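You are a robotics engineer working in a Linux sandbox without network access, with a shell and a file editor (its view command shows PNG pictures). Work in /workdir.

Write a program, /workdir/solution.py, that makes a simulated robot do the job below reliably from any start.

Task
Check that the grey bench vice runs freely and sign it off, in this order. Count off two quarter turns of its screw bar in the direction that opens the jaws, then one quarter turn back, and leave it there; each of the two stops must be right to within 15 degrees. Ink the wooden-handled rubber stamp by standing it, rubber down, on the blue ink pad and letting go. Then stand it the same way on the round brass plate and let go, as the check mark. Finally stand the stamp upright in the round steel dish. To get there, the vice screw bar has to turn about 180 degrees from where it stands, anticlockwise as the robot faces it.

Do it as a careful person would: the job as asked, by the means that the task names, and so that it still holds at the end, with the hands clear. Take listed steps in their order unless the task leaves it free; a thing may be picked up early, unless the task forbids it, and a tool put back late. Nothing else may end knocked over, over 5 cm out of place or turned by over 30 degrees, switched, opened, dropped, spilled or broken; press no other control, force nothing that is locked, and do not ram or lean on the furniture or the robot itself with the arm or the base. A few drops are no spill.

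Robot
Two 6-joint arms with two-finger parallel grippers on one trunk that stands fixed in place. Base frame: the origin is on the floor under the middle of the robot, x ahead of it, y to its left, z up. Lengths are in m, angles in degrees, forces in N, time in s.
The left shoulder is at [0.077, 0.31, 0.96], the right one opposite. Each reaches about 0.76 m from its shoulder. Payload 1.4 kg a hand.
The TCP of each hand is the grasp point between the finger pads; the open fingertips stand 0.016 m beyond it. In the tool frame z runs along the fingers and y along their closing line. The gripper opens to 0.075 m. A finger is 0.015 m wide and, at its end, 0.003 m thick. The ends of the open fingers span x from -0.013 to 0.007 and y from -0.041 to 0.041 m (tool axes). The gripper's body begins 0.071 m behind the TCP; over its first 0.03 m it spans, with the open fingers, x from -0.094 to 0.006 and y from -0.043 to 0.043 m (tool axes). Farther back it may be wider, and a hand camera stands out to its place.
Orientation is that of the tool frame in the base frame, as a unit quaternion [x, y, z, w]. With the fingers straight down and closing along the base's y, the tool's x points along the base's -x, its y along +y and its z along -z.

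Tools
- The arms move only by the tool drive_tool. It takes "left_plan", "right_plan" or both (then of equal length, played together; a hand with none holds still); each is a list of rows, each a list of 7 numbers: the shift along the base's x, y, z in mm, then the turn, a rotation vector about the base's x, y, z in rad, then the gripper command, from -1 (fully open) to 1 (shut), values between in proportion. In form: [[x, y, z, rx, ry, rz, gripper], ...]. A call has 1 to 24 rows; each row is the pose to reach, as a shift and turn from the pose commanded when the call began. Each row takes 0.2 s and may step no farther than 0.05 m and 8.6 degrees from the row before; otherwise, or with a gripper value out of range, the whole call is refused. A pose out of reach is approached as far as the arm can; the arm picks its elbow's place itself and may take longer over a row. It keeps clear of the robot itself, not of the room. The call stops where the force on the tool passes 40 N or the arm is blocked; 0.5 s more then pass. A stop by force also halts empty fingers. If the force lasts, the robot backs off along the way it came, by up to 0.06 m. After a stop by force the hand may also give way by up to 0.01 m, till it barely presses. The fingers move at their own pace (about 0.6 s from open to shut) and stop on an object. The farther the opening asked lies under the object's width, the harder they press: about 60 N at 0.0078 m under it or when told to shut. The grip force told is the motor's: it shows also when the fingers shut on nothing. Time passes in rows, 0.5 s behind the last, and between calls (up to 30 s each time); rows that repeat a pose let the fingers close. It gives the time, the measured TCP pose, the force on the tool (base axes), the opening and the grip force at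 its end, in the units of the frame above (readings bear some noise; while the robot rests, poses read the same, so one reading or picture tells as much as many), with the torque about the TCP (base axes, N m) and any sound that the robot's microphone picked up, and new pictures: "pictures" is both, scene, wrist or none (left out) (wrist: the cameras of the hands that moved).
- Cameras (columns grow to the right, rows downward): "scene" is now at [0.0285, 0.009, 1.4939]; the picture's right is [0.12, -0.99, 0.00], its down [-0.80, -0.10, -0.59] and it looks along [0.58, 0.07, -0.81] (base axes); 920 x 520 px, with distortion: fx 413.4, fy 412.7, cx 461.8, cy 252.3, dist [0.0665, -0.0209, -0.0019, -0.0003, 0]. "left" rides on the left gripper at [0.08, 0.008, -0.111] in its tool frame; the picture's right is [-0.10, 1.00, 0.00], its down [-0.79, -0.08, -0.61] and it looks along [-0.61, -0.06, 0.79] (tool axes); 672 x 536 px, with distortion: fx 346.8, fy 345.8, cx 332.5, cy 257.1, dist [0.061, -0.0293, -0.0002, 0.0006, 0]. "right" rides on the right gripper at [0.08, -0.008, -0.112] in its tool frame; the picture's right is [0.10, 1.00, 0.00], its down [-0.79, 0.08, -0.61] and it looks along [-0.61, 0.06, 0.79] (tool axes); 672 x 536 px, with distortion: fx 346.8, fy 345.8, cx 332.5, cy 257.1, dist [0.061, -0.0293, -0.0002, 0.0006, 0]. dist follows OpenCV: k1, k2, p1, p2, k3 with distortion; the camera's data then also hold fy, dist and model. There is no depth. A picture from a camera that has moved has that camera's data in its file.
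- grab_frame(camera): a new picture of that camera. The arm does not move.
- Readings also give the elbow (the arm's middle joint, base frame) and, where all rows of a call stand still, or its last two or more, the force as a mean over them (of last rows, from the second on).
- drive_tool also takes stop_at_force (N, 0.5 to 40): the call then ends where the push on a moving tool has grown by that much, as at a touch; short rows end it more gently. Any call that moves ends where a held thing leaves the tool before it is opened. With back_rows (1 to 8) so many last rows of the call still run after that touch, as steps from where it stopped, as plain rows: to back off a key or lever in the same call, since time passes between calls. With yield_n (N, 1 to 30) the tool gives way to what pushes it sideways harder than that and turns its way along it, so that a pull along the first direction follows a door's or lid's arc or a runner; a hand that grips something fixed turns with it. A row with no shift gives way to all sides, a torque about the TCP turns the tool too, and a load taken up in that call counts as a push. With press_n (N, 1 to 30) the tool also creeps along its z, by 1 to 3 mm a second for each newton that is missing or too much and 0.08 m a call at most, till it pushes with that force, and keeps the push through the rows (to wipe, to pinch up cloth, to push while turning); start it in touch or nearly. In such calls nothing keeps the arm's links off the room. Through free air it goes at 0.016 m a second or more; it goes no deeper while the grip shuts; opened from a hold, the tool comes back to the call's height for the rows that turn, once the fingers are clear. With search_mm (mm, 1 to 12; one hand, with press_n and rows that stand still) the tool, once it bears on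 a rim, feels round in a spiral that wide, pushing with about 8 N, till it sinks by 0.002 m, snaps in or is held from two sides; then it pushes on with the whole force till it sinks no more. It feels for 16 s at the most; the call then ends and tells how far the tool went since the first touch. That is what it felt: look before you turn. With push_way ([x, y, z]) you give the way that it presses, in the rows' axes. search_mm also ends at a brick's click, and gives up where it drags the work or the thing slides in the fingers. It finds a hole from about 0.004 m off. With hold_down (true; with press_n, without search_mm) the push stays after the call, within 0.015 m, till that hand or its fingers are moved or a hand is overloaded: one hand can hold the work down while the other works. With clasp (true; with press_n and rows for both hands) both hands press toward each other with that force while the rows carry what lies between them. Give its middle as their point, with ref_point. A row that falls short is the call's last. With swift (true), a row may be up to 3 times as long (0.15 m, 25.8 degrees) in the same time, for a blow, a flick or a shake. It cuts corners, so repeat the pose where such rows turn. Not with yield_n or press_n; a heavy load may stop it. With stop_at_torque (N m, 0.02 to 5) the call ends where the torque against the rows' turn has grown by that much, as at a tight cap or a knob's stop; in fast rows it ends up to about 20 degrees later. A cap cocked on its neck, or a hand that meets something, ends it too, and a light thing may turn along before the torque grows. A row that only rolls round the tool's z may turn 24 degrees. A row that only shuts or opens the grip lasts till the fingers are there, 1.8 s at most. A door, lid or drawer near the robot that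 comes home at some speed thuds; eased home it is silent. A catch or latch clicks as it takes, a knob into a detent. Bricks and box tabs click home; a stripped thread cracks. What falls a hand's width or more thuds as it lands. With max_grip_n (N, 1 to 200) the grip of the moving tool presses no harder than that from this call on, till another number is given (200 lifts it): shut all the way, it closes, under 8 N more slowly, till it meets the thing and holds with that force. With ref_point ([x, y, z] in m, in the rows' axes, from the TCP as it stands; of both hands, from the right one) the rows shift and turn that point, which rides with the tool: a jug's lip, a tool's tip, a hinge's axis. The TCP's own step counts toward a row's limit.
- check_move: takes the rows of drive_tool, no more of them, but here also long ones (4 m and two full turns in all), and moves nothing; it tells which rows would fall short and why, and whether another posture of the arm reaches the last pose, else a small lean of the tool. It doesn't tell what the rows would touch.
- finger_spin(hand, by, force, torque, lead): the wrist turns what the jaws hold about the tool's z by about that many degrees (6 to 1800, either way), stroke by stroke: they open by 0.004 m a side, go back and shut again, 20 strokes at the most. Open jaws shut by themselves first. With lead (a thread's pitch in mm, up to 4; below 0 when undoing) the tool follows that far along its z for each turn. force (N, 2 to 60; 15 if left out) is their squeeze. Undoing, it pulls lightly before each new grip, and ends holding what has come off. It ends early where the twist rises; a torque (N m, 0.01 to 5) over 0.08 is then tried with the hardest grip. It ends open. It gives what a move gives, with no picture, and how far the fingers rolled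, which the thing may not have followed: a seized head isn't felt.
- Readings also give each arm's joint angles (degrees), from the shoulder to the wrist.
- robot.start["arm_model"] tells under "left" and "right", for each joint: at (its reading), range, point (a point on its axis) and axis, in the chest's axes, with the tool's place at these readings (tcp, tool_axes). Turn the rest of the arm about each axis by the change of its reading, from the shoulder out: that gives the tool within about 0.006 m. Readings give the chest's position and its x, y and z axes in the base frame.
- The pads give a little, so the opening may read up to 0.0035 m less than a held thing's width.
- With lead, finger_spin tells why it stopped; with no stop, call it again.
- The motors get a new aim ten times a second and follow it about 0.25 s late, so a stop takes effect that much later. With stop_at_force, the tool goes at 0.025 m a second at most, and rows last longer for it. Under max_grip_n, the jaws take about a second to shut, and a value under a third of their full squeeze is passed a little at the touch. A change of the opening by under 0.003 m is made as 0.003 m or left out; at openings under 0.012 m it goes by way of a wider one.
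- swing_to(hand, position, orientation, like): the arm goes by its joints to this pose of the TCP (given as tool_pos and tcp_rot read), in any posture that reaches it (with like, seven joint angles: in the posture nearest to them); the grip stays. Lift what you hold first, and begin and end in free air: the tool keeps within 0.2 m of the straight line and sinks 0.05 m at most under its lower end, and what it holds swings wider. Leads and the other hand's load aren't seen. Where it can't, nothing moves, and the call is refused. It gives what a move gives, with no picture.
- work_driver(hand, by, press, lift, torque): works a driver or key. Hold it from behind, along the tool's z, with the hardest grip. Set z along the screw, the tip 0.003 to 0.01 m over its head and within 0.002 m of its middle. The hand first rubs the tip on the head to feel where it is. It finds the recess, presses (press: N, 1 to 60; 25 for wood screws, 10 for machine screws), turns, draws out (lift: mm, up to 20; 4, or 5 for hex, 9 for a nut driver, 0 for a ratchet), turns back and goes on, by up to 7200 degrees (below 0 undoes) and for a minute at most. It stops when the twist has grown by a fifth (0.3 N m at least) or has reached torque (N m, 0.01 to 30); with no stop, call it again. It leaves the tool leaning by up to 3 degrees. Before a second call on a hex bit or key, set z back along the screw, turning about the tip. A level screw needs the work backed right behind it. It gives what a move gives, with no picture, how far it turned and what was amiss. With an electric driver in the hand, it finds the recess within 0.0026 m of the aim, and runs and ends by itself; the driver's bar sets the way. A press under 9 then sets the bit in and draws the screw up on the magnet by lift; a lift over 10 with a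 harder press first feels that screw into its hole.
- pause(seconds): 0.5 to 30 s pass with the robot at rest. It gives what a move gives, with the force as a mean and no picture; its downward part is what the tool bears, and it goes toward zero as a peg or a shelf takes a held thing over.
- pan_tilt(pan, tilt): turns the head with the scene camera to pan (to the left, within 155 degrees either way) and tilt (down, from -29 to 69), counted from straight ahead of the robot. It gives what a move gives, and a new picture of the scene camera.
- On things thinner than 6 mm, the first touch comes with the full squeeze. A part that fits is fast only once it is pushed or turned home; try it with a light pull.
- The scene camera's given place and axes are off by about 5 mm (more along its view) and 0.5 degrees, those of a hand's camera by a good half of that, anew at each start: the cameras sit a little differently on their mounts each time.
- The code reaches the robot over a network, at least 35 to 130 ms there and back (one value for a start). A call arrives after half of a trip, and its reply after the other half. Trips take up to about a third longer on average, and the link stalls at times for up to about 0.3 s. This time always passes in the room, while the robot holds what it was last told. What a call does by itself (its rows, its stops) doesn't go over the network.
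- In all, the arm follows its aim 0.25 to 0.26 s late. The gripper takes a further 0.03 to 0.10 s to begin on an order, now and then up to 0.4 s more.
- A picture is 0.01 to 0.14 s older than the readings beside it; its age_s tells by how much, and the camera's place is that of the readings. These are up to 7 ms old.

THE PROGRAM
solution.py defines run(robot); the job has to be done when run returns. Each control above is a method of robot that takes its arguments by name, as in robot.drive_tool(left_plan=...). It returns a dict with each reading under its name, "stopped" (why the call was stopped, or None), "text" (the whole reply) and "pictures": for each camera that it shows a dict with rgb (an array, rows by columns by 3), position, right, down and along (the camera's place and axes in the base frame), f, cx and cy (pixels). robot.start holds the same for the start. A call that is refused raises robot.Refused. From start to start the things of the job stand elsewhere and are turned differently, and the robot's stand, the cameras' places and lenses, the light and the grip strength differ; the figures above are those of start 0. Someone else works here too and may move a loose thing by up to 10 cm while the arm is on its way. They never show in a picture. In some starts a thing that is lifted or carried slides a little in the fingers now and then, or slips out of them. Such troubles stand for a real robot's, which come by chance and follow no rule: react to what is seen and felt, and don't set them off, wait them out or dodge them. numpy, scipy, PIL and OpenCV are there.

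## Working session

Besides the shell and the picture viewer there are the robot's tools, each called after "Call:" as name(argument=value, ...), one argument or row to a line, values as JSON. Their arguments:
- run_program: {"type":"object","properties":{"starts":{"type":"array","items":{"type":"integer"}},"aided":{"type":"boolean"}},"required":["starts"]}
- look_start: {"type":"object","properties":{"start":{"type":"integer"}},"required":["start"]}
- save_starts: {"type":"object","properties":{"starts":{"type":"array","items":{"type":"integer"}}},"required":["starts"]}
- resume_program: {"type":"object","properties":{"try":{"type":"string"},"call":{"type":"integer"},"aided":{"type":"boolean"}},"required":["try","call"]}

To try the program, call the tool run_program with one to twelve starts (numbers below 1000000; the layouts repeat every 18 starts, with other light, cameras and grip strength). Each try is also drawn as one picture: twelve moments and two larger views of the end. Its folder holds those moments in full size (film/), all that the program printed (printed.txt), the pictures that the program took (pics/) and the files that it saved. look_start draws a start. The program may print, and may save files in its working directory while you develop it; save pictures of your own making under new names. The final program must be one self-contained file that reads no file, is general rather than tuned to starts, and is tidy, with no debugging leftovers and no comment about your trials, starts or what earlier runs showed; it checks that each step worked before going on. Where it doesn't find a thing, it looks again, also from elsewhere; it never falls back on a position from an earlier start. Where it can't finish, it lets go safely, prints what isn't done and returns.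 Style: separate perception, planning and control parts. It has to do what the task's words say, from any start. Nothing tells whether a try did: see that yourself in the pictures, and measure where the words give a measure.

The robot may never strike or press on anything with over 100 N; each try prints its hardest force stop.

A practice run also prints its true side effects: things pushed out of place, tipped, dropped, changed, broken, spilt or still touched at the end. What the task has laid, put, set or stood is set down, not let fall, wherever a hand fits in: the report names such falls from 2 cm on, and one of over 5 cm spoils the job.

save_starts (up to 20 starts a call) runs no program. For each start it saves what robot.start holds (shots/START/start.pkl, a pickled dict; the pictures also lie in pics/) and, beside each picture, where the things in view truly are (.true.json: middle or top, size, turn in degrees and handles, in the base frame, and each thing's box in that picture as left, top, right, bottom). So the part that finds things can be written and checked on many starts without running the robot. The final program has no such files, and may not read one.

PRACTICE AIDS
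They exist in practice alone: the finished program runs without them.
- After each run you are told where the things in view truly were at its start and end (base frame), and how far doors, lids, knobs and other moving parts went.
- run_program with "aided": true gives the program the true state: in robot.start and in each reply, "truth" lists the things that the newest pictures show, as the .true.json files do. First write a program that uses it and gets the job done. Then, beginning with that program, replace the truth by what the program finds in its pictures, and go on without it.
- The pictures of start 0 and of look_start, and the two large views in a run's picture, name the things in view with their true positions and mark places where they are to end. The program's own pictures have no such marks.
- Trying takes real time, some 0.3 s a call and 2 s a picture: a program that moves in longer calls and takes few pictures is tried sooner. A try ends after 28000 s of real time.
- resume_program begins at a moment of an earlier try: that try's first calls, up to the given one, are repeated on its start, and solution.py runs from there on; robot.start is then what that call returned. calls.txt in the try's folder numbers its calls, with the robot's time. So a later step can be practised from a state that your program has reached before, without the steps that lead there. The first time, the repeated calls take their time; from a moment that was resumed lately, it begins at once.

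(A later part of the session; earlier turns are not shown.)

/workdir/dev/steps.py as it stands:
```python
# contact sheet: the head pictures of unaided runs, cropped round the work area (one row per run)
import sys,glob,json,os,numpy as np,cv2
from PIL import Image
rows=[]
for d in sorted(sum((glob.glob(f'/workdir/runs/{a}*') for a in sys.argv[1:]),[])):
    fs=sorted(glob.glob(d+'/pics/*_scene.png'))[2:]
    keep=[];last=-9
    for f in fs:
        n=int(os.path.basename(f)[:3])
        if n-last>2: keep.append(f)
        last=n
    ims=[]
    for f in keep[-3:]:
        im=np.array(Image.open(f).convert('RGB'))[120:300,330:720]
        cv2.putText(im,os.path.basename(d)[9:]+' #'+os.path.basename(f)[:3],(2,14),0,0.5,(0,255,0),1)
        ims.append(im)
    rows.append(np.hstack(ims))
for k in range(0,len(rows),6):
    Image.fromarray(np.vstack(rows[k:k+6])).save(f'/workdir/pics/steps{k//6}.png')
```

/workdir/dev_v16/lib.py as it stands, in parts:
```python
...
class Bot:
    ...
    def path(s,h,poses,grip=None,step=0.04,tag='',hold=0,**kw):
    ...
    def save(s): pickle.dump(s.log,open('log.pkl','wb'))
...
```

```bash
cd /workdir && python3 dev/steps.py 033 && python3 - <<'EOF'
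from PIL import Image
import numpy as np
a=np.vstack([np.array(Image.open(f'/workdir/pics/steps{k}.png')) for k in (0,1)])
Image.fromarray(np.hstack([a[:1080],a[1080:]])).resize((1755,810)).save('/workdir/pics/steps_all.png')
import glob,os,cv2
fs=[f for f in sorted(glob.glob('/workdir/runs/033_start7220/pics/*_left.png'))[1:] if int(os.path.basename(f)[:3])<80]
ims=[]
for f in fs[:6]:
    im=np.array(Image.open(f).convert('RGB').resize((448,357)));cv2.putText(im,os.path.basename(f)[:3],(2,16),0,0.6,(0,255,0),2);ims.append(im)
while len(ims)%3: ims.append(ims[0]*0)
Image.fromarray(np.vstack([np.hstack(ims[k:k+3]) for k in range(0,len(ims),3)])).save('/workdir/pics/bar7220.png')
EOF
sed -n 1,70p runs/033_start7220/calls.txt | cut -c1-150; cmp solution.py runs/033_start7220/solution.py && echo same
```

```text
1 2.0 s drive_tool
2 4.9 s drive_tool
3 6.7 s drive_tool
4 9.9 s drive_tool
5 11.1 s pan_tilt
6 19.6 s drive_tool
7 21.8 s drive_tool
8 23.0 s drive_tool
9 31.3 s drive_tool
10 33.8 s drive_tool
11 35.0 s drive_tool
12 36.2 s drive_tool
13 37.4 s drive_tool
14 40.8 s drive_tool
15 46.4 s drive_tool
16 50.8 s drive_tool
17 52.4 s drive_tool
18 55.4 s drive_tool
19 58.0 s drive_tool
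20 59.2 s drive_tool
21 65.9 s drive_tool
22 68.2 s drive_tool
23 69.4 s drive_tool
24 70.6 s drive_tool
25 71.8 s drive_tool
26 73.0 s drive_tool
27 76.4 s drive_tool
28 80.7 s drive_tool
29 82.3 s drive_tool
30 84.9 s drive_tool
31 89.5 s drive_tool
32 90.7 s drive_tool
33 99.7 s drive_tool
34 102.3 s drive_tool
35 103.5 s drive_tool
36 106.9 s drive_tool
37 112.5 s drive_tool
38 114.1 s drive_tool
39 118.1 s drive_tool
40 120.7 s drive_tool
41 121.9 s drive_tool
42 128.1 s drive_tool
43 130.4 s drive_tool
44 131.6 s drive_tool
45 132.8 s drive_tool
46 134.0 s drive_tool
47 135.2 s drive_tool
48 138.6 s drive_tool
49 140.9 s drive_tool
50 142.1 s drive_tool
51 143.7 s drive_tool
52 145.7 s drive_tool
53 147.1 s drive_tool
54 148.3 s drive_tool
55 155.2 s drive_tool
56 159.7 s drive_tool
57 160.8 s pan_tilt
58 169.6 s drive_tool
59 170.8 s drive_tool
60 172.7 s drive_tool
61 173.9 s drive_tool
62 176.8 s drive_tool
63 178.1 s drive_tool
64 179.2 s drive_tool
65 181.3 s drive_tool
66 183.1 s drive_tool
67 185.4 s drive_tool
68 189.0 s drive_tool
69 190.4 s drive_tool
70 191.6 s drive_tool
same
```

View /workdir/pics/steps_all.png

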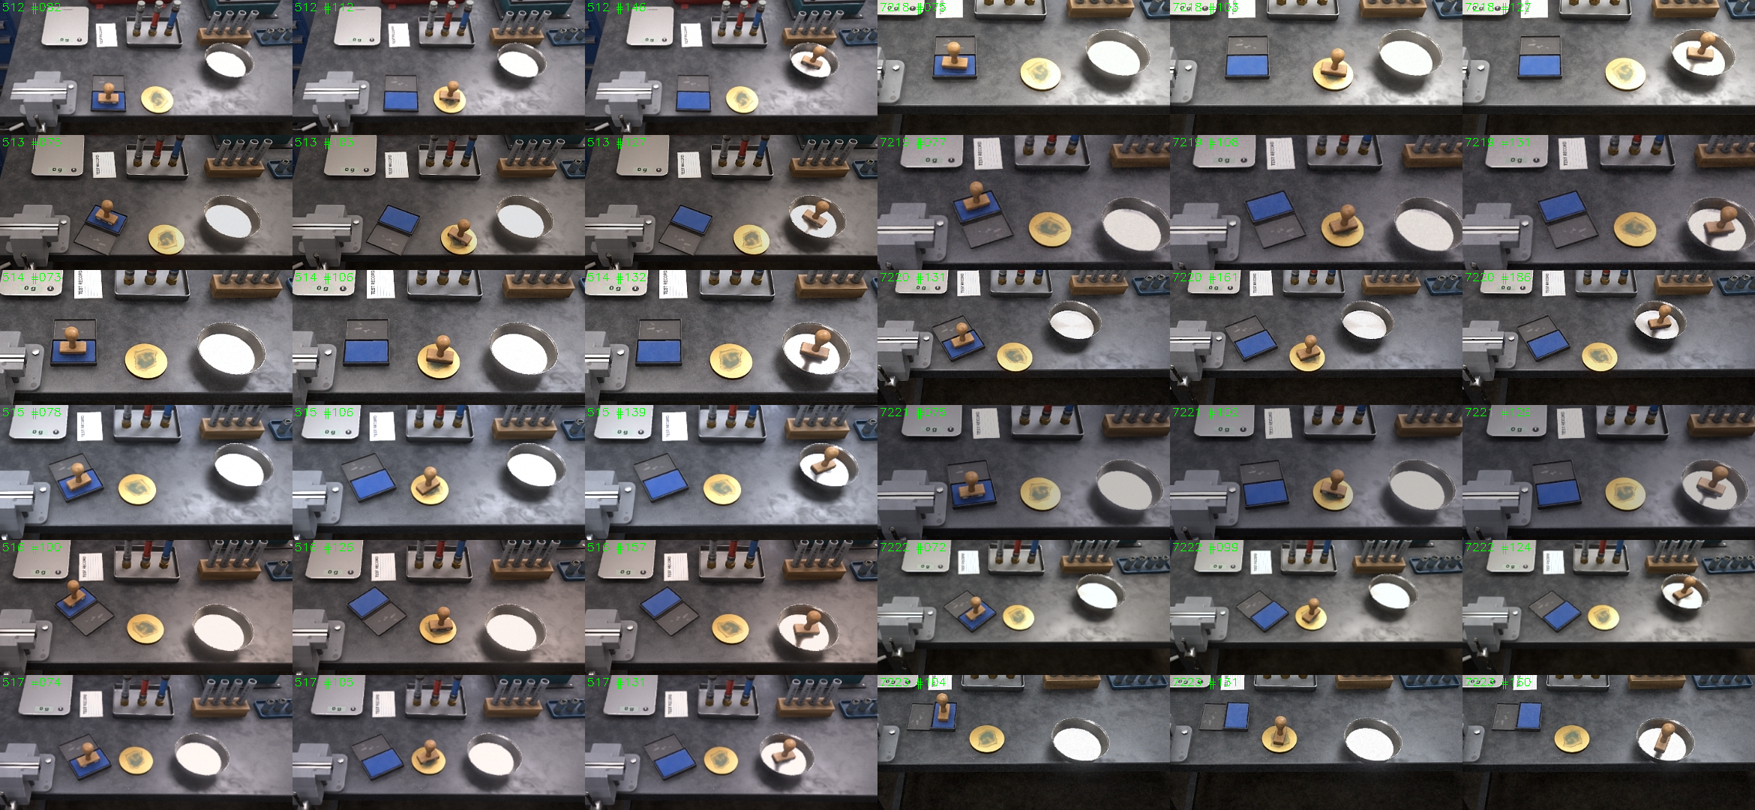

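View /workdir/pics/bar7220.png

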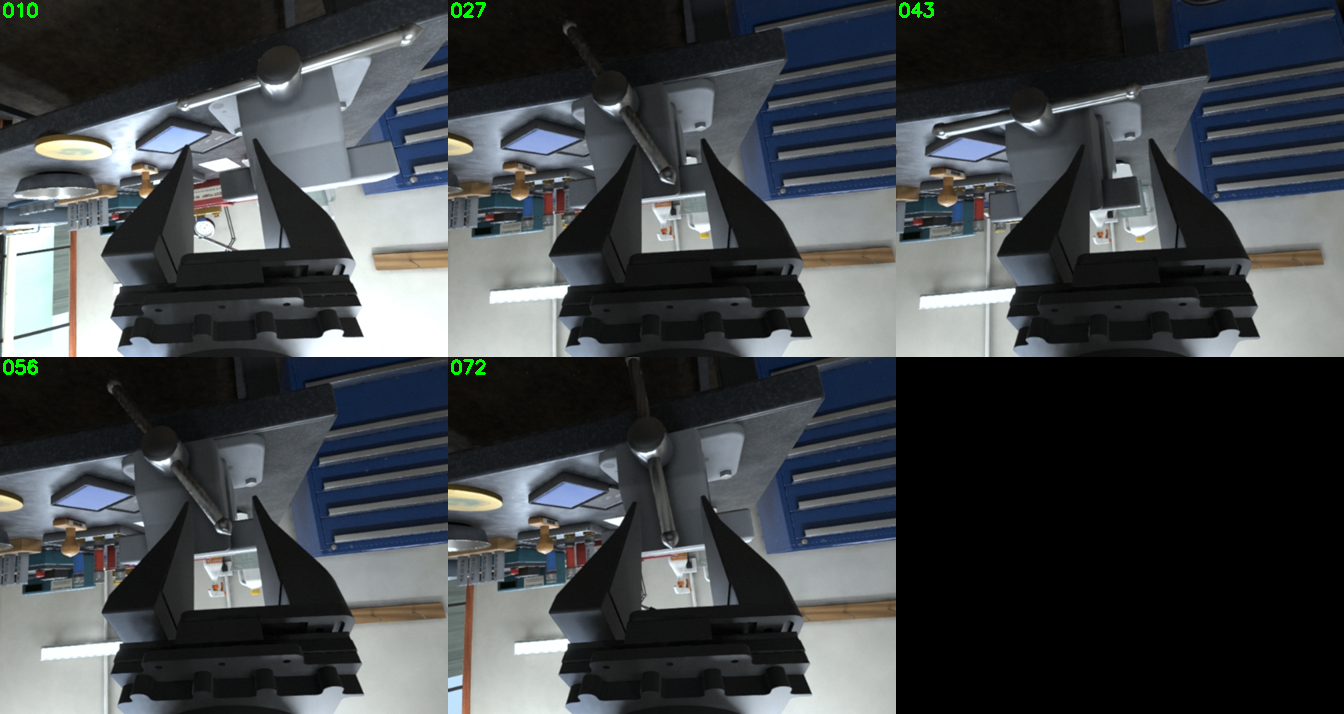

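Call:
run_program(
  starts=[7224,7225,7226,7227,7228,7229,7230,7231,7232,7233,7234,7235],
  aided=false,
)

```text
start 7224: the program ran to its end; ended at 257 s after 108 calls; force stops 0; side effects: none; picture: runs/034_start7224/film.png
truly, at the start (base frame, m): vice screw bar middle [0.375, 0.21, 0.896], turned to 0.0 degrees (shut 0.0, open 200.0); rubber stamp middle [0.671, -0.166, 0.889], turned 61.0 degrees; ink pad top [0.521, 0.02, 0.864], turned -89.0 degrees; brass blanking plate middle [0.556, -0.125, 0.854], turned 0.0 degrees; steel parts dish middle [0.624, -0.394, 0.871], turned -151.0 degrees; vice jaw middle [0.45, 0.21, 0.92], slid to 0.0 (shut 0.0, open 0.08); ink pad middle [0.557, 0.021, 0.858], turned -89.0 degrees; pipe stub middle [0.765, -0.34, 0.913], turned -90.0 degrees; pipe stub middle [0.765, -0.38, 0.913], turned -105.0 degrees; pipe stand middle [0.765, -0.4, 0.867], turned -90.0 degrees; pipe stub middle [0.765, -0.42, 0.913], turned -120.0 degrees; pipe stub middle [0.765, -0.46, 0.913], turned -135.0 degrees; blue test piece middle [0.8, -0.21, 0.921], turned -50.0 degrees; steel tray middle [0.8, -0.15, 0.862], turned -92.0 degrees; red test piece middle [0.8, -0.15, 0.921], turned -70.0 degrees; stop end middle [0.763, -0.553, 0.873], turned -90.0 degrees
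truly, at the end (base frame, m): vice screw bar middle [0.373, 0.21, 0.896], turned to 91.9 degrees (shut 0.0, open 200.0); rubber stamp middle [0.628, -0.394, 0.903], turned 77.0 degrees; ink pad top [0.521, 0.02, 0.864], turned -89.0 degrees; brass blanking plate middle [0.556, -0.125, 0.854], turned 0.0 degrees; steel parts dish middle [0.624, -0.394, 0.871], turned -151.0 degrees; vice jaw middle [0.448, 0.21, 0.92], slid to 0.0015 (shut 0.0, open 0.08)
truly, parts that move: vice screw bar turns from 0 (shut) to 200 (open) degrees: 0 at the start, 0 to 180.4 on the way, 91.9 at the end; vice jaw slides from 0 (shut) to 80 (open) mm: 0 at the start, 0 to 3 on the way, 1.5 at the end; kitchen scale tare button slides from 0 (shut) to 2 (open) mm: -0 at the start, -0 to -0 on the way, -0 at the end; crimper power switch turns from 0 (shut) to 60 (open) degrees: 0 at the start, 0 to 0 on the way, 0 at the end
The vice is checked and signed off.

start 7225: the program ran to its end; ended at 264 s after 107 calls; force stops 0; side effects: none; picture: runs/034_start7225/film.png
truly, at the start (base frame, m): vice screw bar middle [0.325, 0.21, 0.896], turned to 0.0 degrees (shut 0.0, open 200.0); rubber stamp middle [0.619, -0.079, 0.889], turned 149.0 degrees; ink pad top [0.431, 0.001, 0.864], turned -94.0 degrees; brass blanking plate middle [0.5, -0.141, 0.854], turned -16.0 degrees; steel parts dish middle [0.528, -0.32, 0.871], turned 39.0 degrees; vice jaw middle [0.4, 0.21, 0.92], slid to 0.0 (shut 0.0, open 0.08); ink pad middle [0.467, -0.002, 0.858], turned -94.0 degrees; pipe stub middle [0.715, -0.34, 0.913], turned -90.0 degrees; pipe stub middle [0.715, -0.38, 0.913], turned -105.0 degrees; pipe stand middle [0.715, -0.4, 0.867], turned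 -90.0 degrees; pipe stub middle [0.715, -0.42, 0.913], turned -120.0 degrees; pipe stub middle [0.715, -0.46, 0.913], turned -135.0 degrees; blue test piece middle [0.75, -0.21, 0.921], turned -50.0 degrees; steel tray middle [0.75, -0.15, 0.862], turned -92.0 degrees; red test piece middle [0.75, -0.15, 0.921], turned -70.0 degrees; stop end middle [0.713, -0.553, 0.873], turned -90.0 degrees
truly, at the end (base frame, m): vice screw bar middle [0.323, 0.21, 0.896], turned to 94.7 degrees (shut 0.0, open 200.0); rubber stamp middle [0.533, -0.321, 0.903], turned 97.0 degrees; ink pad top [0.431, 0.001, 0.864], turned -94.0 degrees; brass blanking plate middle [0.5, -0.141, 0.854], turned -16.0 degrees; steel parts dish middle [0.528, -0.32, 0.871], turned 39.0 degrees; vice jaw middle [0.398, 0.21, 0.92], slid to 0.0016 (shut 0.0, open 0.08)
truly, parts that move: vice screw bar turns from 0 (shut) to 200 (open) degrees: 0 at the start, 0 to 178 on the way, 94.7 at the end; vice jaw slides from 0 (shut) to 80 (open) mm: 0 at the start, 0 to 3 on the way, 1.6 at the end; kitchen scale tare button slides from 0 (shut) to 2 (open) mm: -0 at the start, -0 to -0 on the way, -0 at the end
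The vice is checked and signed off.

start 7226: the program ran to its end; ended at 255 s after 102 calls; force stops 0; side effects: none; picture: runs/034_start7226/film.png
truly, at the start (base frame, m): vice screw bar middle [0.325, 0.16, 0.896], turned to 0.0 degrees (shut 0.0, open 200.0); rubber stamp middle [0.599, -0.179, 0.889], turned -156.0 degrees; ink pad top [0.44, -0.026, 0.864], turned -92.0 degrees; brass blanking plate middle [0.447, -0.179, 0.854], turned 101.0 degrees; steel parts dish middle [0.581, -0.423, 0.871], turned -3.0 degrees; vice jaw middle [0.4, 0.16, 0.92], slid to 0.0 (shut 0.0, open 0.08); ink pad middle [0.476, -0.027, 0.858], turned -92.0 degrees; pipe stub middle [0.715, -0.39, 0.913], turned -90.0 degrees; pipe stub middle [0.715, -0.43, 0.913], turned -105.0 degrees; pipe stand middle [0.715, -0.45, 0.867], turned -90.0 degrees; blue test piece middle [0.75, -0.26, 0.921], turned -50.0 degrees; pipe stub middle [0.715, -0.47, 0.913], turned -120.0 degrees; steel tray middle [0.75, -0.2, 0.862], turned -92.0 degrees; red test piece middle [0.75, -0.2, 0.921], turned -70.0 degrees; kitchen scale tare button middle [0.704, 0.075, 0.869], slid to -0.0 (shut 0.0, open 0.002); pipe stub middle [0.715, -0.51, 0.913], turned -135.0 degrees
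truly, at the end (base frame, m): vice screw bar middle [0.323, 0.16, 0.896], turned to 90.2 degrees (shut 0.0, open 200.0); rubber stamp middle [0.584, -0.423, 0.903], turned -113.0 degrees; ink pad top [0.44, -0.026, 0.864], turned -92.0 degrees; brass blanking plate middle [0.447, -0.179, 0.854], turned 101.0 degrees; steel parts dish middle [0.581, -0.423, 0.871], turned -2.0 degrees; vice jaw middle [0.398, 0.16, 0.92], slid to 0.0015 (shut 0.0, open 0.08)
truly, parts that move: vice screw bar turns from 0 (shut) to 200 (open) degrees: 0 at the start, 0 to 179.1 on the way, 90.2 at the end; vice jaw slides from 0 (shut) to 80 (open) mm: 0 at the start, 0 to 3 on the way, 1.5 at the end; kitchen scale tare button slides from 0 (shut) to 2 (open) mm: -0 at the start, -0 to -0 on the way, -0 at the end; crimper power switch turns from 0 (shut) to 60 (open) degrees: 0 at the start, 0 to 0 on the way, 0 at the end
The vice is checked and signed off.

start 7227: the program ran to its end; ended at 236 s after 98 calls; force stops 0; side effects: none; picture: runs/034_start7227/film.png
truly, at the start (base frame, m): vice screw bar middle [0.325, 0.16, 0.896], turned to 0.0 degrees (shut 0.0, open 200.0); rubber stamp middle [0.548, -0.207, 0.889], turned -140.0 degrees; ink pad top [0.506, -0.03, 0.864], turned 65.0 degrees; brass blanking plate middle [0.439, -0.197, 0.854], turned 73.0 degrees; steel parts dish middle [0.497, -0.379, 0.871], turned 7.0 degrees; vice jaw middle [0.4, 0.16, 0.92], slid to 0.0 (shut 0.0, open 0.08); ink pad middle [0.473, -0.015, 0.858], turned 65.0 degrees; pipe stub middle [0.715, -0.39, 0.913], turned -90.0 degrees; pipe stub middle [0.715, -0.43, 0.913], turned -105.0 degrees; pipe stand middle [0.715, -0.45, 0.867], turned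 -90.0 degrees; blue test piece middle [0.75, -0.26, 0.921], turned -50.0 degrees; pipe stub middle [0.715, -0.47, 0.913], turned -120.0 degrees; steel tray middle [0.75, -0.2, 0.862], turned -92.0 degrees; red test piece middle [0.75, -0.2, 0.921], turned -70.0 degrees; pipe stub middle [0.715, -0.51, 0.913], turned -135.0 degrees; kitchen scale tare button middle [0.704, 0.075, 0.869], slid to -0.0 (shut 0.0, open 0.002)
truly, at the end (base frame, m): vice screw bar middle [0.323, 0.16, 0.896], turned to 89.1 degrees (shut 0.0, open 200.0); rubber stamp middle [0.492, -0.378, 0.903], turned -128.0 degrees; ink pad top [0.506, -0.03, 0.864], turned 65.0 degrees; brass blanking plate middle [0.439, -0.197, 0.854], turned 73.0 degrees; steel parts dish middle [0.497, -0.379, 0.871], turned 8.0 degrees; vice jaw middle [0.398, 0.16, 0.92], slid to 0.0015 (shut 0.0, open 0.08)
truly, parts that move: vice screw bar turns from 0 (shut) to 200 (open) degrees: 0 at the start, 0 to 176.8 on the way, 89.1 at the end; vice jaw slides from 0 (shut) to 80 (open) mm: 0 at the start, 0 to 2.9 on the way, 1.5 at the end; kitchen scale tare button slides from 0 (shut) to 2 (open) mm: -0 at the start, -0 to -0 on the way, -0 at the end
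The vice is checked and signed off.

start 7228: the program ran to its end; ended at 263 s after 105 calls; force stops 0; side effects: none; picture: runs/034_start7228/film.png
truly, at the start (base frame, m): vice screw bar middle [0.325, 0.21, 0.896], turned to 0.0 degrees (shut 0.0, open 200.0); rubber stamp middle [0.632, -0.049, 0.889], turned 79.0 degrees; ink pad top [0.498, 0.054, 0.864], turned -89.0 degrees; brass blanking plate middle [0.475, -0.116, 0.854], turned -108.0 degrees; steel parts dish middle [0.489, -0.305, 0.871], turned -27.0 degrees; vice jaw middle [0.4, 0.21, 0.92], slid to 0.0 (shut 0.0, open 0.08); ink pad middle [0.534, 0.055, 0.858], turned -89.0 degrees; pipe stub middle [0.715, -0.34, 0.913], turned -90.0 degrees; pipe stub middle [0.715, -0.38, 0.913], turned -105.0 degrees; pipe stand middle [0.715, -0.4, 0.867], turned -90.0 degrees; pipe stub middle [0.715, -0.42, 0.913], turned -120.0 degrees; kitchen scale tare button middle [0.704, 0.125, 0.869], slid to -0.0 (shut 0.0, open 0.002); pipe stub middle [0.715, -0.46, 0.913], turned -135.0 degrees
truly, at the end (base frame, m): vice screw bar middle [0.323, 0.21, 0.896], turned to 92.2 degrees (shut 0.0, open 200.0); rubber stamp middle [0.486, -0.307, 0.903], turned 70.0 degrees; ink pad top [0.498, 0.055, 0.864], turned -89.0 degrees; brass blanking plate middle [0.475, -0.116, 0.854], turned -108.0 degrees; steel parts dish middle [0.489, -0.305, 0.871], turned -27.0 degrees; vice jaw middle [0.398, 0.21, 0.92], slid to 0.0015 (shut 0.0, open 0.08)
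truly, parts that move: vice screw bar turns from 0 (shut) to 200 (open) degrees: 0 at the start, 0 to 178.9 on the way, 92.2 at the end; vice jaw slides from 0 (shut) to 80 (open) mm: 0 at the start, 0 to 3 on the way, 1.5 at the end; kitchen scale tare button slides from 0 (shut) to 2 (open) mm: -0 at the start, -0 to -0 on the way, -0 at the end; outlet valve turns from 0 (shut) to 90 (open) degrees: 0 at the start, 0 to 0 on the way, 0 at the end
The vice is checked and signed off.

start 7229: the program ran to its end; ended at 248 s after 104 calls; force stops 0; side effects: none; picture: runs/034_start7229/film.png
truly, at the start (base frame, m): vice screw bar middle [0.325, 0.21, 0.896], turned to 0.0 degrees (shut 0.0, open 200.0); rubber stamp middle [0.589, -0.136, 0.889], turned 90.0 degrees; ink pad top [0.512, 0.047, 0.864], turned -65.0 degrees; brass blanking plate middle [0.499, -0.105, 0.854], turned 180.0 degrees; steel parts dish middle [0.554, -0.384, 0.871], turned 174.0 degrees; vice jaw middle [0.4, 0.21, 0.92], slid to 0.0 (shut 0.0, open 0.08); pipe stub middle [0.715, -0.34, 0.913], turned -90.0 degrees; pipe stub middle [0.715, -0.38, 0.913], turned -105.0 degrees; pipe stand middle [0.715, -0.4, 0.867], turned -90.0 degrees; pipe stub middle [0.715, -0.42, 0.913], turned -120.0 degrees; pipe stub middle [0.715, -0.46, 0.913], turned -135.0 degrees; blue test piece middle [0.75, -0.21, 0.921], turned -50.0 degrees; ink pad middle [0.545, 0.062, 0.858], turned -65.0 degrees; steel tray middle [0.75, -0.15, 0.862], turned -92.0 degrees; red test piece middle [0.75, -0.15, 0.921], turned -70.0 degrees; stop end middle [0.713, -0.553, 0.873], turned -90.0 degrees
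truly, at the end (base frame, m): vice screw bar middle [0.323, 0.21, 0.896], turned to 93.0 degrees (shut 0.0, open 200.0); rubber stamp middle [0.56, -0.381, 0.903], turned 111.0 degrees; ink pad top [0.512, 0.047, 0.864], turned -65.0 degrees; brass blanking plate middle [0.499, -0.105, 0.854], turned 180.0 degrees; steel parts dish middle [0.554, -0.384, 0.871], turned 174.0 degrees; vice jaw middle [0.398, 0.21, 0.92], slid to 0.0016 (shut 0.0, open 0.08)
truly, parts that move: vice screw bar turns from 0 (shut) to 200 (open) degrees: 0 at the start, 0 to 179.6 on the way, 93 at the end; vice jaw slides from 0 (shut) to 80 (open) mm: 0 at the start, 0 to 3 on the way, 1.6 at the end; kitchen scale tare button slides from 0 (shut) to 2 (open) mm: -0 at the start, -0 to -0 on the way, -0 at the end; crimper power switch turns from 0 (shut) to 60 (open) degrees: 0 at the start, 0 to 0 on the way, 0 at the end
The vice is checked and signed off.

start 7230: the program ran to its end; ended at 319 s after 138 calls; force stops 0; side effects: none; picture: runs/034_start7230/film.png
truly, at the start (base frame, m): vice screw bar middle [0.325, 0.21, 0.896], turned to 0.0 degrees (shut 0.0, open 200.0); rubber stamp middle [0.618, -0.155, 0.889], turned 4.0 degrees; ink pad top [0.588, 0.064, 0.864], turned 132.0 degrees; brass blanking plate middle [0.496, -0.129, 0.854], turned 4.0 degrees; steel parts dish middle [0.477, -0.32, 0.871], turned 122.0 degrees; vice jaw middle [0.4, 0.21, 0.92], slid to 0.0 (shut 0.0, open 0.08); ink pad middle [0.561, 0.04, 0.858], turned 132.0 degrees; pipe stub middle [0.715, -0.34, 0.913], turned -90.0 degrees; pipe stub middle [0.715, -0.38, 0.913], turned -105.0 degrees; pipe stand middle [0.715, -0.4, 0.867], turned -90.0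 degrees; pipe stub middle [0.715, -0.42, 0.913], turned -120.0 degrees; kitchen scale tare button middle [0.704, 0.125, 0.869], slid to -0.0 (shut 0.0, open 0.002); pipe stub middle [0.715, -0.46, 0.913], turned -135.0 degrees
truly, at the end (base frame, m): vice screw bar middle [0.323, 0.21, 0.896], turned to 96.7 degrees (shut 0.0, open 200.0); rubber stamp middle [0.48, -0.322, 0.903], turned -96.0 degrees; ink pad top [0.588, 0.064, 0.864], turned 132.0 degrees; brass blanking plate middle [0.496, -0.129, 0.854], turned 4.0 degrees; steel parts dish middle [0.477, -0.32, 0.871], turned 123.0 degrees; vice jaw middle [0.398, 0.21, 0.92], slid to 0.0016 (shut 0.0, open 0.08)
truly, parts that move: vice screw bar turns from 0 (shut) to 200 (open) degrees: 0 at the start, 0 to 186.5 on the way, 96.7 at the end; vice jaw slides from 0 (shut) to 80 (open) mm: 0 at the start, 0 to 3.1 on the way, 1.6 at the end; kitchen scale tare button slides from 0 (shut) to 2 (open) mm: -0 at the start, -0 to -0 on the way, -0 at the end; outlet valve turns from 0 (shut) to 90 (open) degrees: 0 at the start, 0 to 0 on the way, 0 at the end
The vice is checked and signed off.

start 7231: the program ran to its end; ended at 245 s after 101 calls; force stops 0; side effects: none; picture: runs/034_start7231/film.png
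truly, at the start (base frame, m): vice screw bar middle [0.325, 0.21, 0.896], turned to 0.0 degrees (shut 0.0, open 200.0); rubber stamp middle [0.616, -0.096, 0.889], turned -72.0 degrees; ink pad top [0.488, 0.023, 0.864], turned -61.0 degrees; brass blanking plate middle [0.503, -0.113, 0.854], turned -92.0 degrees; steel parts dish middle [0.503, -0.294, 0.871], turned 74.0 degrees; vice jaw middle [0.4, 0.21, 0.92], slid to 0.0 (shut 0.0, open 0.08); pipe stub middle [0.715, -0.34, 0.913], turned -90.0 degrees; pipe stub middle [0.715, -0.38, 0.913], turned -105.0 degrees; pipe stand middle [0.715, -0.4, 0.867], turned -90.0 degrees; pipe stub middle [0.715, -0.42, 0.913], turned -120.0 degrees; ink pad middle [0.52, 0.04, 0.858], turned -61.0 degrees; pipe stub middle [0.715, -0.46, 0.913], turned -135.0 degrees; blue test piece middle [0.75, -0.21, 0.921], turned -50.0 degrees; steel tray middle [0.75, -0.15, 0.862], turned -92.0 degrees; red test piece middle [0.75, -0.15, 0.921], turned -70.0 degrees; stop end middle [0.713, -0.553, 0.873], turned -90.0 degrees
truly, at the end (base frame, m): vice screw bar middle [0.323, 0.21, 0.896], turned to 92.5 degrees (shut 0.0, open 200.0); rubber stamp middle [0.505, -0.293, 0.903], turned -74.0 degrees; ink pad top [0.488, 0.023, 0.864], turned -61.0 degrees; brass blanking plate middle [0.503, -0.113, 0.854], turned -92.0 degrees; steel parts dish middle [0.503, -0.294, 0.871], turned 74.0 degrees; vice jaw middle [0.398, 0.21, 0.92], slid to 0.0015 (shut 0.0, open 0.08)
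truly, parts that move: vice screw bar turns from 0 (shut) to 200 (open) degrees: 0 at the start, 0 to 180.3 on the way, 92.5 at the end; vice jaw slides from 0 (shut) to 80 (open) mm: 0 at the start, 0 to 3 on the way, 1.5 at the end; kitchen scale tare button slides from 0 (shut) to 2 (open) mm: -0 at the start, -0 to -0 on the way, -0 at the end
The vice is checked and signed off.

start 7232: the program ran to its end; ended at 312 s after 131 calls; force stops 0; side effects: none; picture: runs/034_start7232/film.png
truly, at the start (base frame, m): vice screw bar middle [0.375, 0.26, 0.896], turned to 0.0 degrees (shut 0.0, open 200.0); rubber stamp middle [0.662, -0.05, 0.889], turned -50.0 degrees; ink pad top [0.642, 0.076, 0.864], turned 48.0 degrees; brass blanking plate middle [0.497, -0.078, 0.854], turned 177.0 degrees; steel parts dish middle [0.569, -0.239, 0.871], turned -9.0 degrees; vice jaw middle [0.45, 0.26, 0.92], slid to 0.0 (shut 0.0, open 0.08); pipe stub middle [0.765, -0.29, 0.913], turned -90.0 degrees; pipe stub middle [0.765, -0.33, 0.913], turned -105.0 degrees; pipe stand middle [0.765, -0.35, 0.867], turned -90.0 degrees; pipe stub middle [0.765, -0.37, 0.913], turned -120.0 degrees; pipe stub middle [0.765, -0.41, 0.913], turned -135.0 degrees; stop end middle [0.763, -0.503, 0.873], turned -90.0 degrees; blue test piece middle [0.8, -0.16, 0.921], turned -50.0 degrees; stop end middle [0.766, -0.541, 0.873], turned -50.0 degrees; stop end tray middle [0.765, -0.56, 0.858], turned -88.0 degrees
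truly, at the end (base frame, m): vice screw bar middle [0.373, 0.26, 0.896], turned to 92.9 degrees (shut 0.0, open 200.0); rubber stamp middle [0.573, -0.239, 0.903], turned -158.0 degrees; ink pad top [0.642, 0.076, 0.864], turned 48.0 degrees; brass blanking plate middle [0.497, -0.078, 0.854], turned 177.0 degrees; steel parts dish middle [0.569, -0.239, 0.871], turned -9.0 degrees; vice jaw middle [0.448, 0.26, 0.92], slid to 0.0015 (shut 0.0, open 0.08)
truly, parts that move: vice screw bar turns from 0 (shut) to 200 (open) degrees: 0 at the start, 0 to 180.8 on the way, 92.9 at the end; vice jaw slides from 0 (shut) to 80 (open) mm: 0 at the start, 0 to 3 on the way, 1.5 at the end; kitchen scale tare button slides from 0 (shut) to 2 (open) mm: -0 at the start, -0 to -0 on the way, -0 at the end; outlet valve turns from 0 (shut) to 90 (open) degrees: 0 at the start, 0 to 0 on the way, 0 at the end
The vice is checked and signed off.

start 7233: the program ran to its end; ended at 244 s after 98 calls; force stops 0; side effects: none; picture: runs/034_start7233/film.png
truly, at the start (base frame, m): vice screw bar middle [0.325, 0.21, 0.896], turned to 0.0 degrees (shut 0.0, open 200.0); rubber stamp middle [0.62, -0.084, 0.889], turned 64.0 degrees; ink pad top [0.539, 0.005, 0.864], turned 87.0 degrees; brass blanking plate middle [0.487, -0.137, 0.854], turned 93.0 degrees; steel parts dish middle [0.52, -0.321, 0.871], turned 135.0 degrees; vice jaw middle [0.4, 0.21, 0.92], slid to 0.0 (shut 0.0, open 0.08); pipe stub middle [0.715, -0.34, 0.913], turned -90.0 degrees; pipe stub middle [0.715, -0.38, 0.913], turned -105.0 degrees; pipe stand middle [0.715, -0.4, 0.867], turned -90.0 degrees; ink pad middle [0.503, 0.007, 0.858], turned 87.0 degrees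; pipe stub middle [0.715, -0.42, 0.913], turned -120.0 degrees; pipe stub middle [0.715, -0.46, 0.913], turned -135.0 degrees; blue test piece middle [0.75, -0.21, 0.921], turned -50.0 degrees; steel tray middle [0.75, -0.15, 0.862], turned -92.0 degrees; red test piece middle [0.75, -0.15, 0.921], turned -70.0 degrees; stop end middle [0.713, -0.553, 0.873], turned -90.0 degrees
truly, at the end (base frame, m): vice screw bar middle [0.323, 0.21, 0.896], turned to 91.5 degrees (shut 0.0, open 200.0); rubber stamp middle [0.525, -0.321, 0.903], turned 81.0 degrees; ink pad top [0.539, 0.005, 0.864], turned 87.0 degrees; brass blanking plate middle [0.487, -0.137, 0.854], turned 93.0 degrees; steel parts dish middle [0.52, -0.321, 0.871], turned 135.0 degrees; vice jaw middle [0.398, 0.21, 0.92], slid to 0.0015 (shut 0.0, open 0.08)
truly, parts that move: vice screw bar turns from 0 (shut) to 200 (open) degrees: 0 at the start, 0 to 180.1 on the way, 91.5 at the end; vice jaw slides from 0 (shut) to 80 (open) mm: 0 at the start, 0 to 3 on the way, 1.5 at the end; kitchen scale tare button slides from 0 (shut) to 2 (open) mm: -0 at the start, -0 to -0 on the way, -0 at the end
The vice is checked and signed off.

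start 7234: the program ran to its end; ended at 246 s after 103 calls; force stops 0; side effects: none; picture: runs/034_start7234/film.png
truly, at the start (base frame, m): vice screw bar middle [0.325, 0.21, 0.896], turned to 0.0 degrees (shut 0.0, open 200.0); rubber stamp middle [0.583, -0.124, 0.889], turned 77.0 degrees; ink pad top [0.48, 0.025, 0.864], turned -75.0 degrees; brass blanking plate middle [0.46, -0.12, 0.854], turned -90.0 degrees; steel parts dish middle [0.478, -0.273, 0.871], turned 166.0 degrees; vice jaw middle [0.4, 0.21, 0.92], slid to 0.0 (shut 0.0, open 0.08); ink pad middle [0.515, 0.034, 0.858], turned -75.0 degrees; pipe stub middle [0.715, -0.34, 0.913], turned -90.0 degrees; pipe stub middle [0.715, -0.38, 0.913], turned -105.0 degrees; pipe stand middle [0.715, -0.4, 0.867], turned -90.0 degrees; pipe stub middle [0.715, -0.42, 0.913], turned -120.0 degrees; kitchen scale tare button middle [0.704, 0.125, 0.869], slid to -0.0 (shut 0.0, open 0.002); pipe stub middle [0.715, -0.46, 0.913], turned -135.0 degrees
truly, at the end (base frame, m): vice screw bar middle [0.323, 0.21, 0.896], turned to 93.6 degrees (shut 0.0, open 200.0); rubber stamp middle [0.479, -0.271, 0.903], turned 107.0 degrees; ink pad top [0.48, 0.025, 0.864], turned -75.0 degrees; brass blanking plate middle [0.46, -0.12, 0.854], turned -90.0 degrees; steel parts dish middle [0.478, -0.273, 0.871], turned 166.0 degrees; vice jaw middle [0.398, 0.21, 0.92], slid to 0.0016 (shut 0.0, open 0.08)
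truly, parts that move: vice screw bar turns from 0 (shut) to 200 (open) degrees: 0 at the start, 0 to 183 on the way, 93.6 at the end; vice jaw slides from 0 (shut) to 80 (open) mm: 0 at the start, 0 to 3 on the way, 1.6 at the end; kitchen scale tare button slides from 0 (shut) to 2 (open) mm: -0 at the start, -0 to -0 on the way, -0 at the end
The vice is checked and signed off.

start 7235: the program ran to its end; ended at 266 s after 104 calls; force stops 0; side effects: none; picture: runs/034_start7235/film.png
truly, at the start (base frame, m): vice screw bar middle [0.325, 0.21, 0.896], turned to 0.0 degrees (shut 0.0, open 200.0); rubber stamp middle [0.612, -0.06, 0.889], turned -174.0 degrees; ink pad top [0.431, 0.017, 0.864], turned -64.0 degrees; brass blanking plate middle [0.449, -0.152, 0.854], turned 57.0 degrees; steel parts dish middle [0.576, -0.331, 0.871], turned 92.0 degrees; vice jaw middle [0.4, 0.21, 0.92], slid to 0.0 (shut 0.0, open 0.08); pipe stub middle [0.715, -0.34, 0.913], turned -90.0 degrees; pipe stub middle [0.715, -0.38, 0.913], turned -105.0 degrees; pipe stand middle [0.715, -0.4, 0.867], turned -90.0 degrees; ink pad middle [0.464, 0.033, 0.858], turned -64.0 degrees; pipe stub middle [0.715, -0.42, 0.913], turned -120.0 degrees; pipe stub middle [0.715, -0.46, 0.913], turned -135.0 degrees; blue test piece middle [0.75, -0.21, 0.921], turned -50.0 degrees; steel tray middle [0.75, -0.15, 0.862], turned -92.0 degrees; red test piece middle [0.75, -0.15, 0.921], turned -70.0 degrees; stop end middle [0.713, -0.553, 0.873], turned -90.0 degrees
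truly, at the end (base frame, m): vice screw bar middle [0.323, 0.21, 0.896], turned to 89.7 degrees (shut 0.0, open 200.0); rubber stamp middle [0.583, -0.334, 0.903], turned 119.0 degrees; ink pad top [0.431, 0.017, 0.864], turned -64.0 degrees; brass blanking plate middle [0.449, -0.152, 0.854], turned 57.0 degrees; steel parts dish middle [0.576, -0.331, 0.871], turned 92.0 degrees; vice jaw middle [0.398, 0.21, 0.92], slid to 0.0015 (shut 0.0, open 0.08)
truly, parts that move: vice screw bar turns from 0 (shut) to 200 (open) degrees: 0 at the start, 0 to 180.9 on the way, 89.7 at the end; vice jaw slides from 0 (shut) to 80 (open) mm: 0 at the start, 0 to 3 on the way, 1.5 at the end; kitchen scale tare button slides from 0 (shut) to 2 (open) mm: -0 at the start, -0 to -0 on the way, -0 at the end; crimper power switch turns from 0 (shut) to 60 (open) degrees: 0 at the start, 0 to 0 on the way, 0 at the end
The vice is checked and signed off.
```

```bash
cd /workdir && python3 dev/steps.py 034 && python3 - <<'EOF'
from PIL import Image
import numpy as np,glob,os
a=np.vstack([np.array(Image.open(f'/workdir/pics/steps{k}.png')) for k in (0,1)])
Image.fromarray(np.hstack([a[:1080],a[1080:]])).resize((1755,810)).save('/workdir/pics/steps_all.png')
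# looks at the bar (hand pictures before the first bench survey) in the final tries
for d in sorted(glob.glob('/workdir/runs/03[34]_*')):
    fs=sorted(os.path.basename(f) for f in glob.glob(d+'/pics/*.png') if not os.path.basename(f).startswith('000'))
    sc=[i for i,f in enumerate(fs) if 'scene' in f]
    print(os.path.basename(d)[9:],sc[1]-sc[0]-1,len(sc),end=' | ')
EOF
echo; cat runs/03[34]_*/printed.txt | sort | uniq -c | cut -c1-120; cmp solution.py runs/034_start7235/solution.py && echo same
```

```text
512 3 7 | 513 3 7 | 514 3 7 | 515 3 7 | 516 3 8 | 517 3 7 | 7218 3 7 | 7219 3 7 | 7220 5 8 | 7221 3 7 | 7222 3 7 | 7223 3 8 | 7224 3 7 | 7225 3 7 | 7226 3 7 | 7227 3 7 | 7228 3 7 | 7229 3 7 | 7230 3 8 | 7231 3 7 | 7232 3 8 | 7233 3 7 | 7234 3 7 | 7235 3 7 | 
      1 Taking the screw bar anew: stopped in row 15 (left hand): the force on the tool changed by as much as was asked;
     24 The vice is checked and signed off.
same
```

View /workdir/pics/steps_all.png

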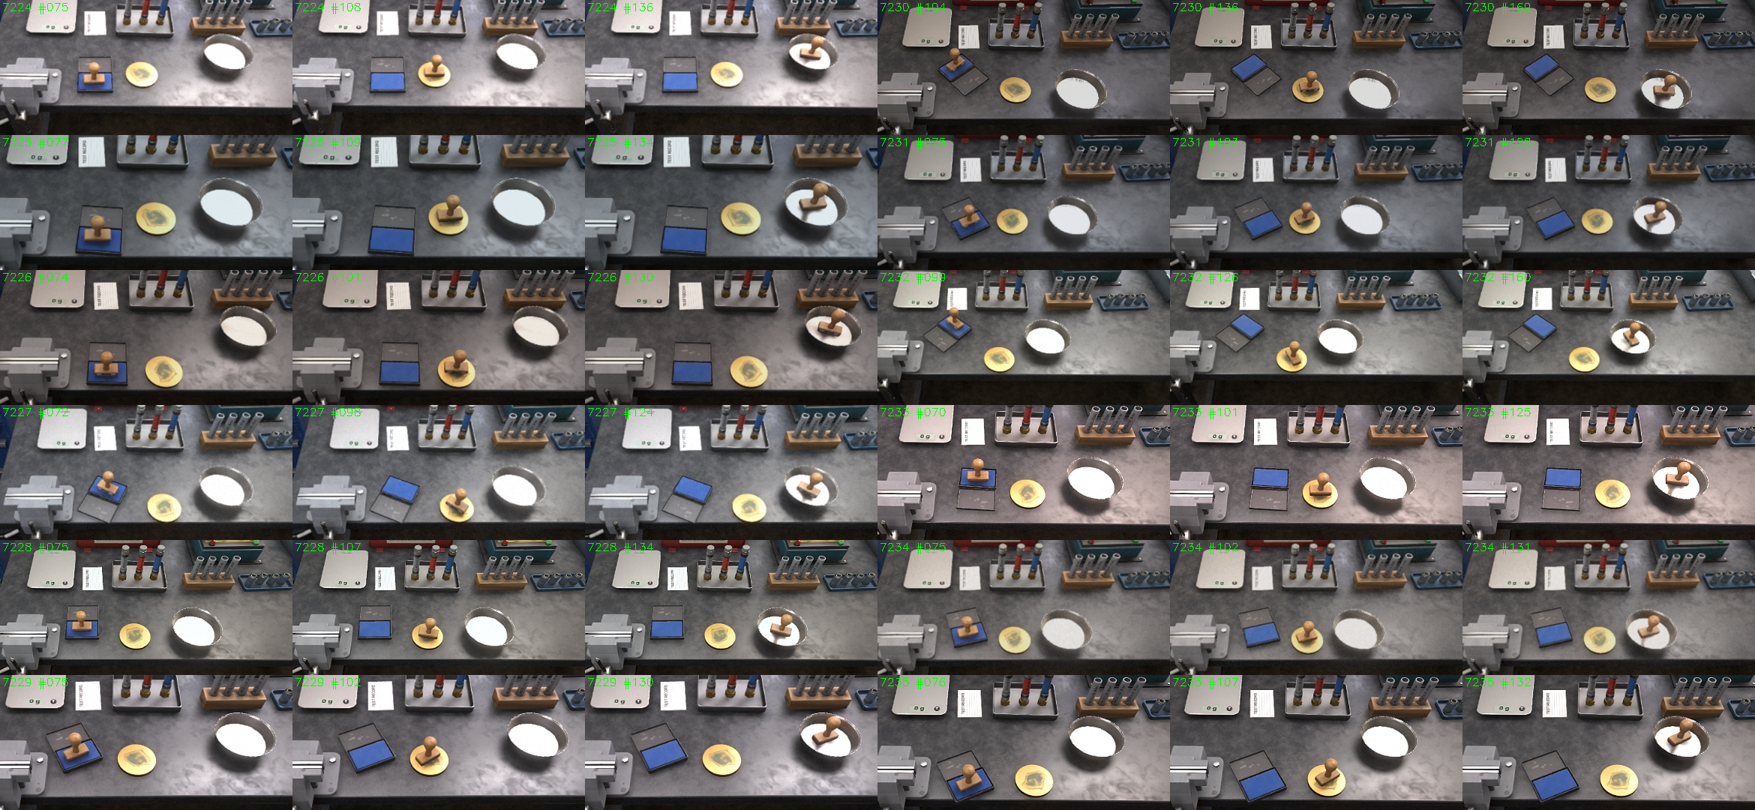

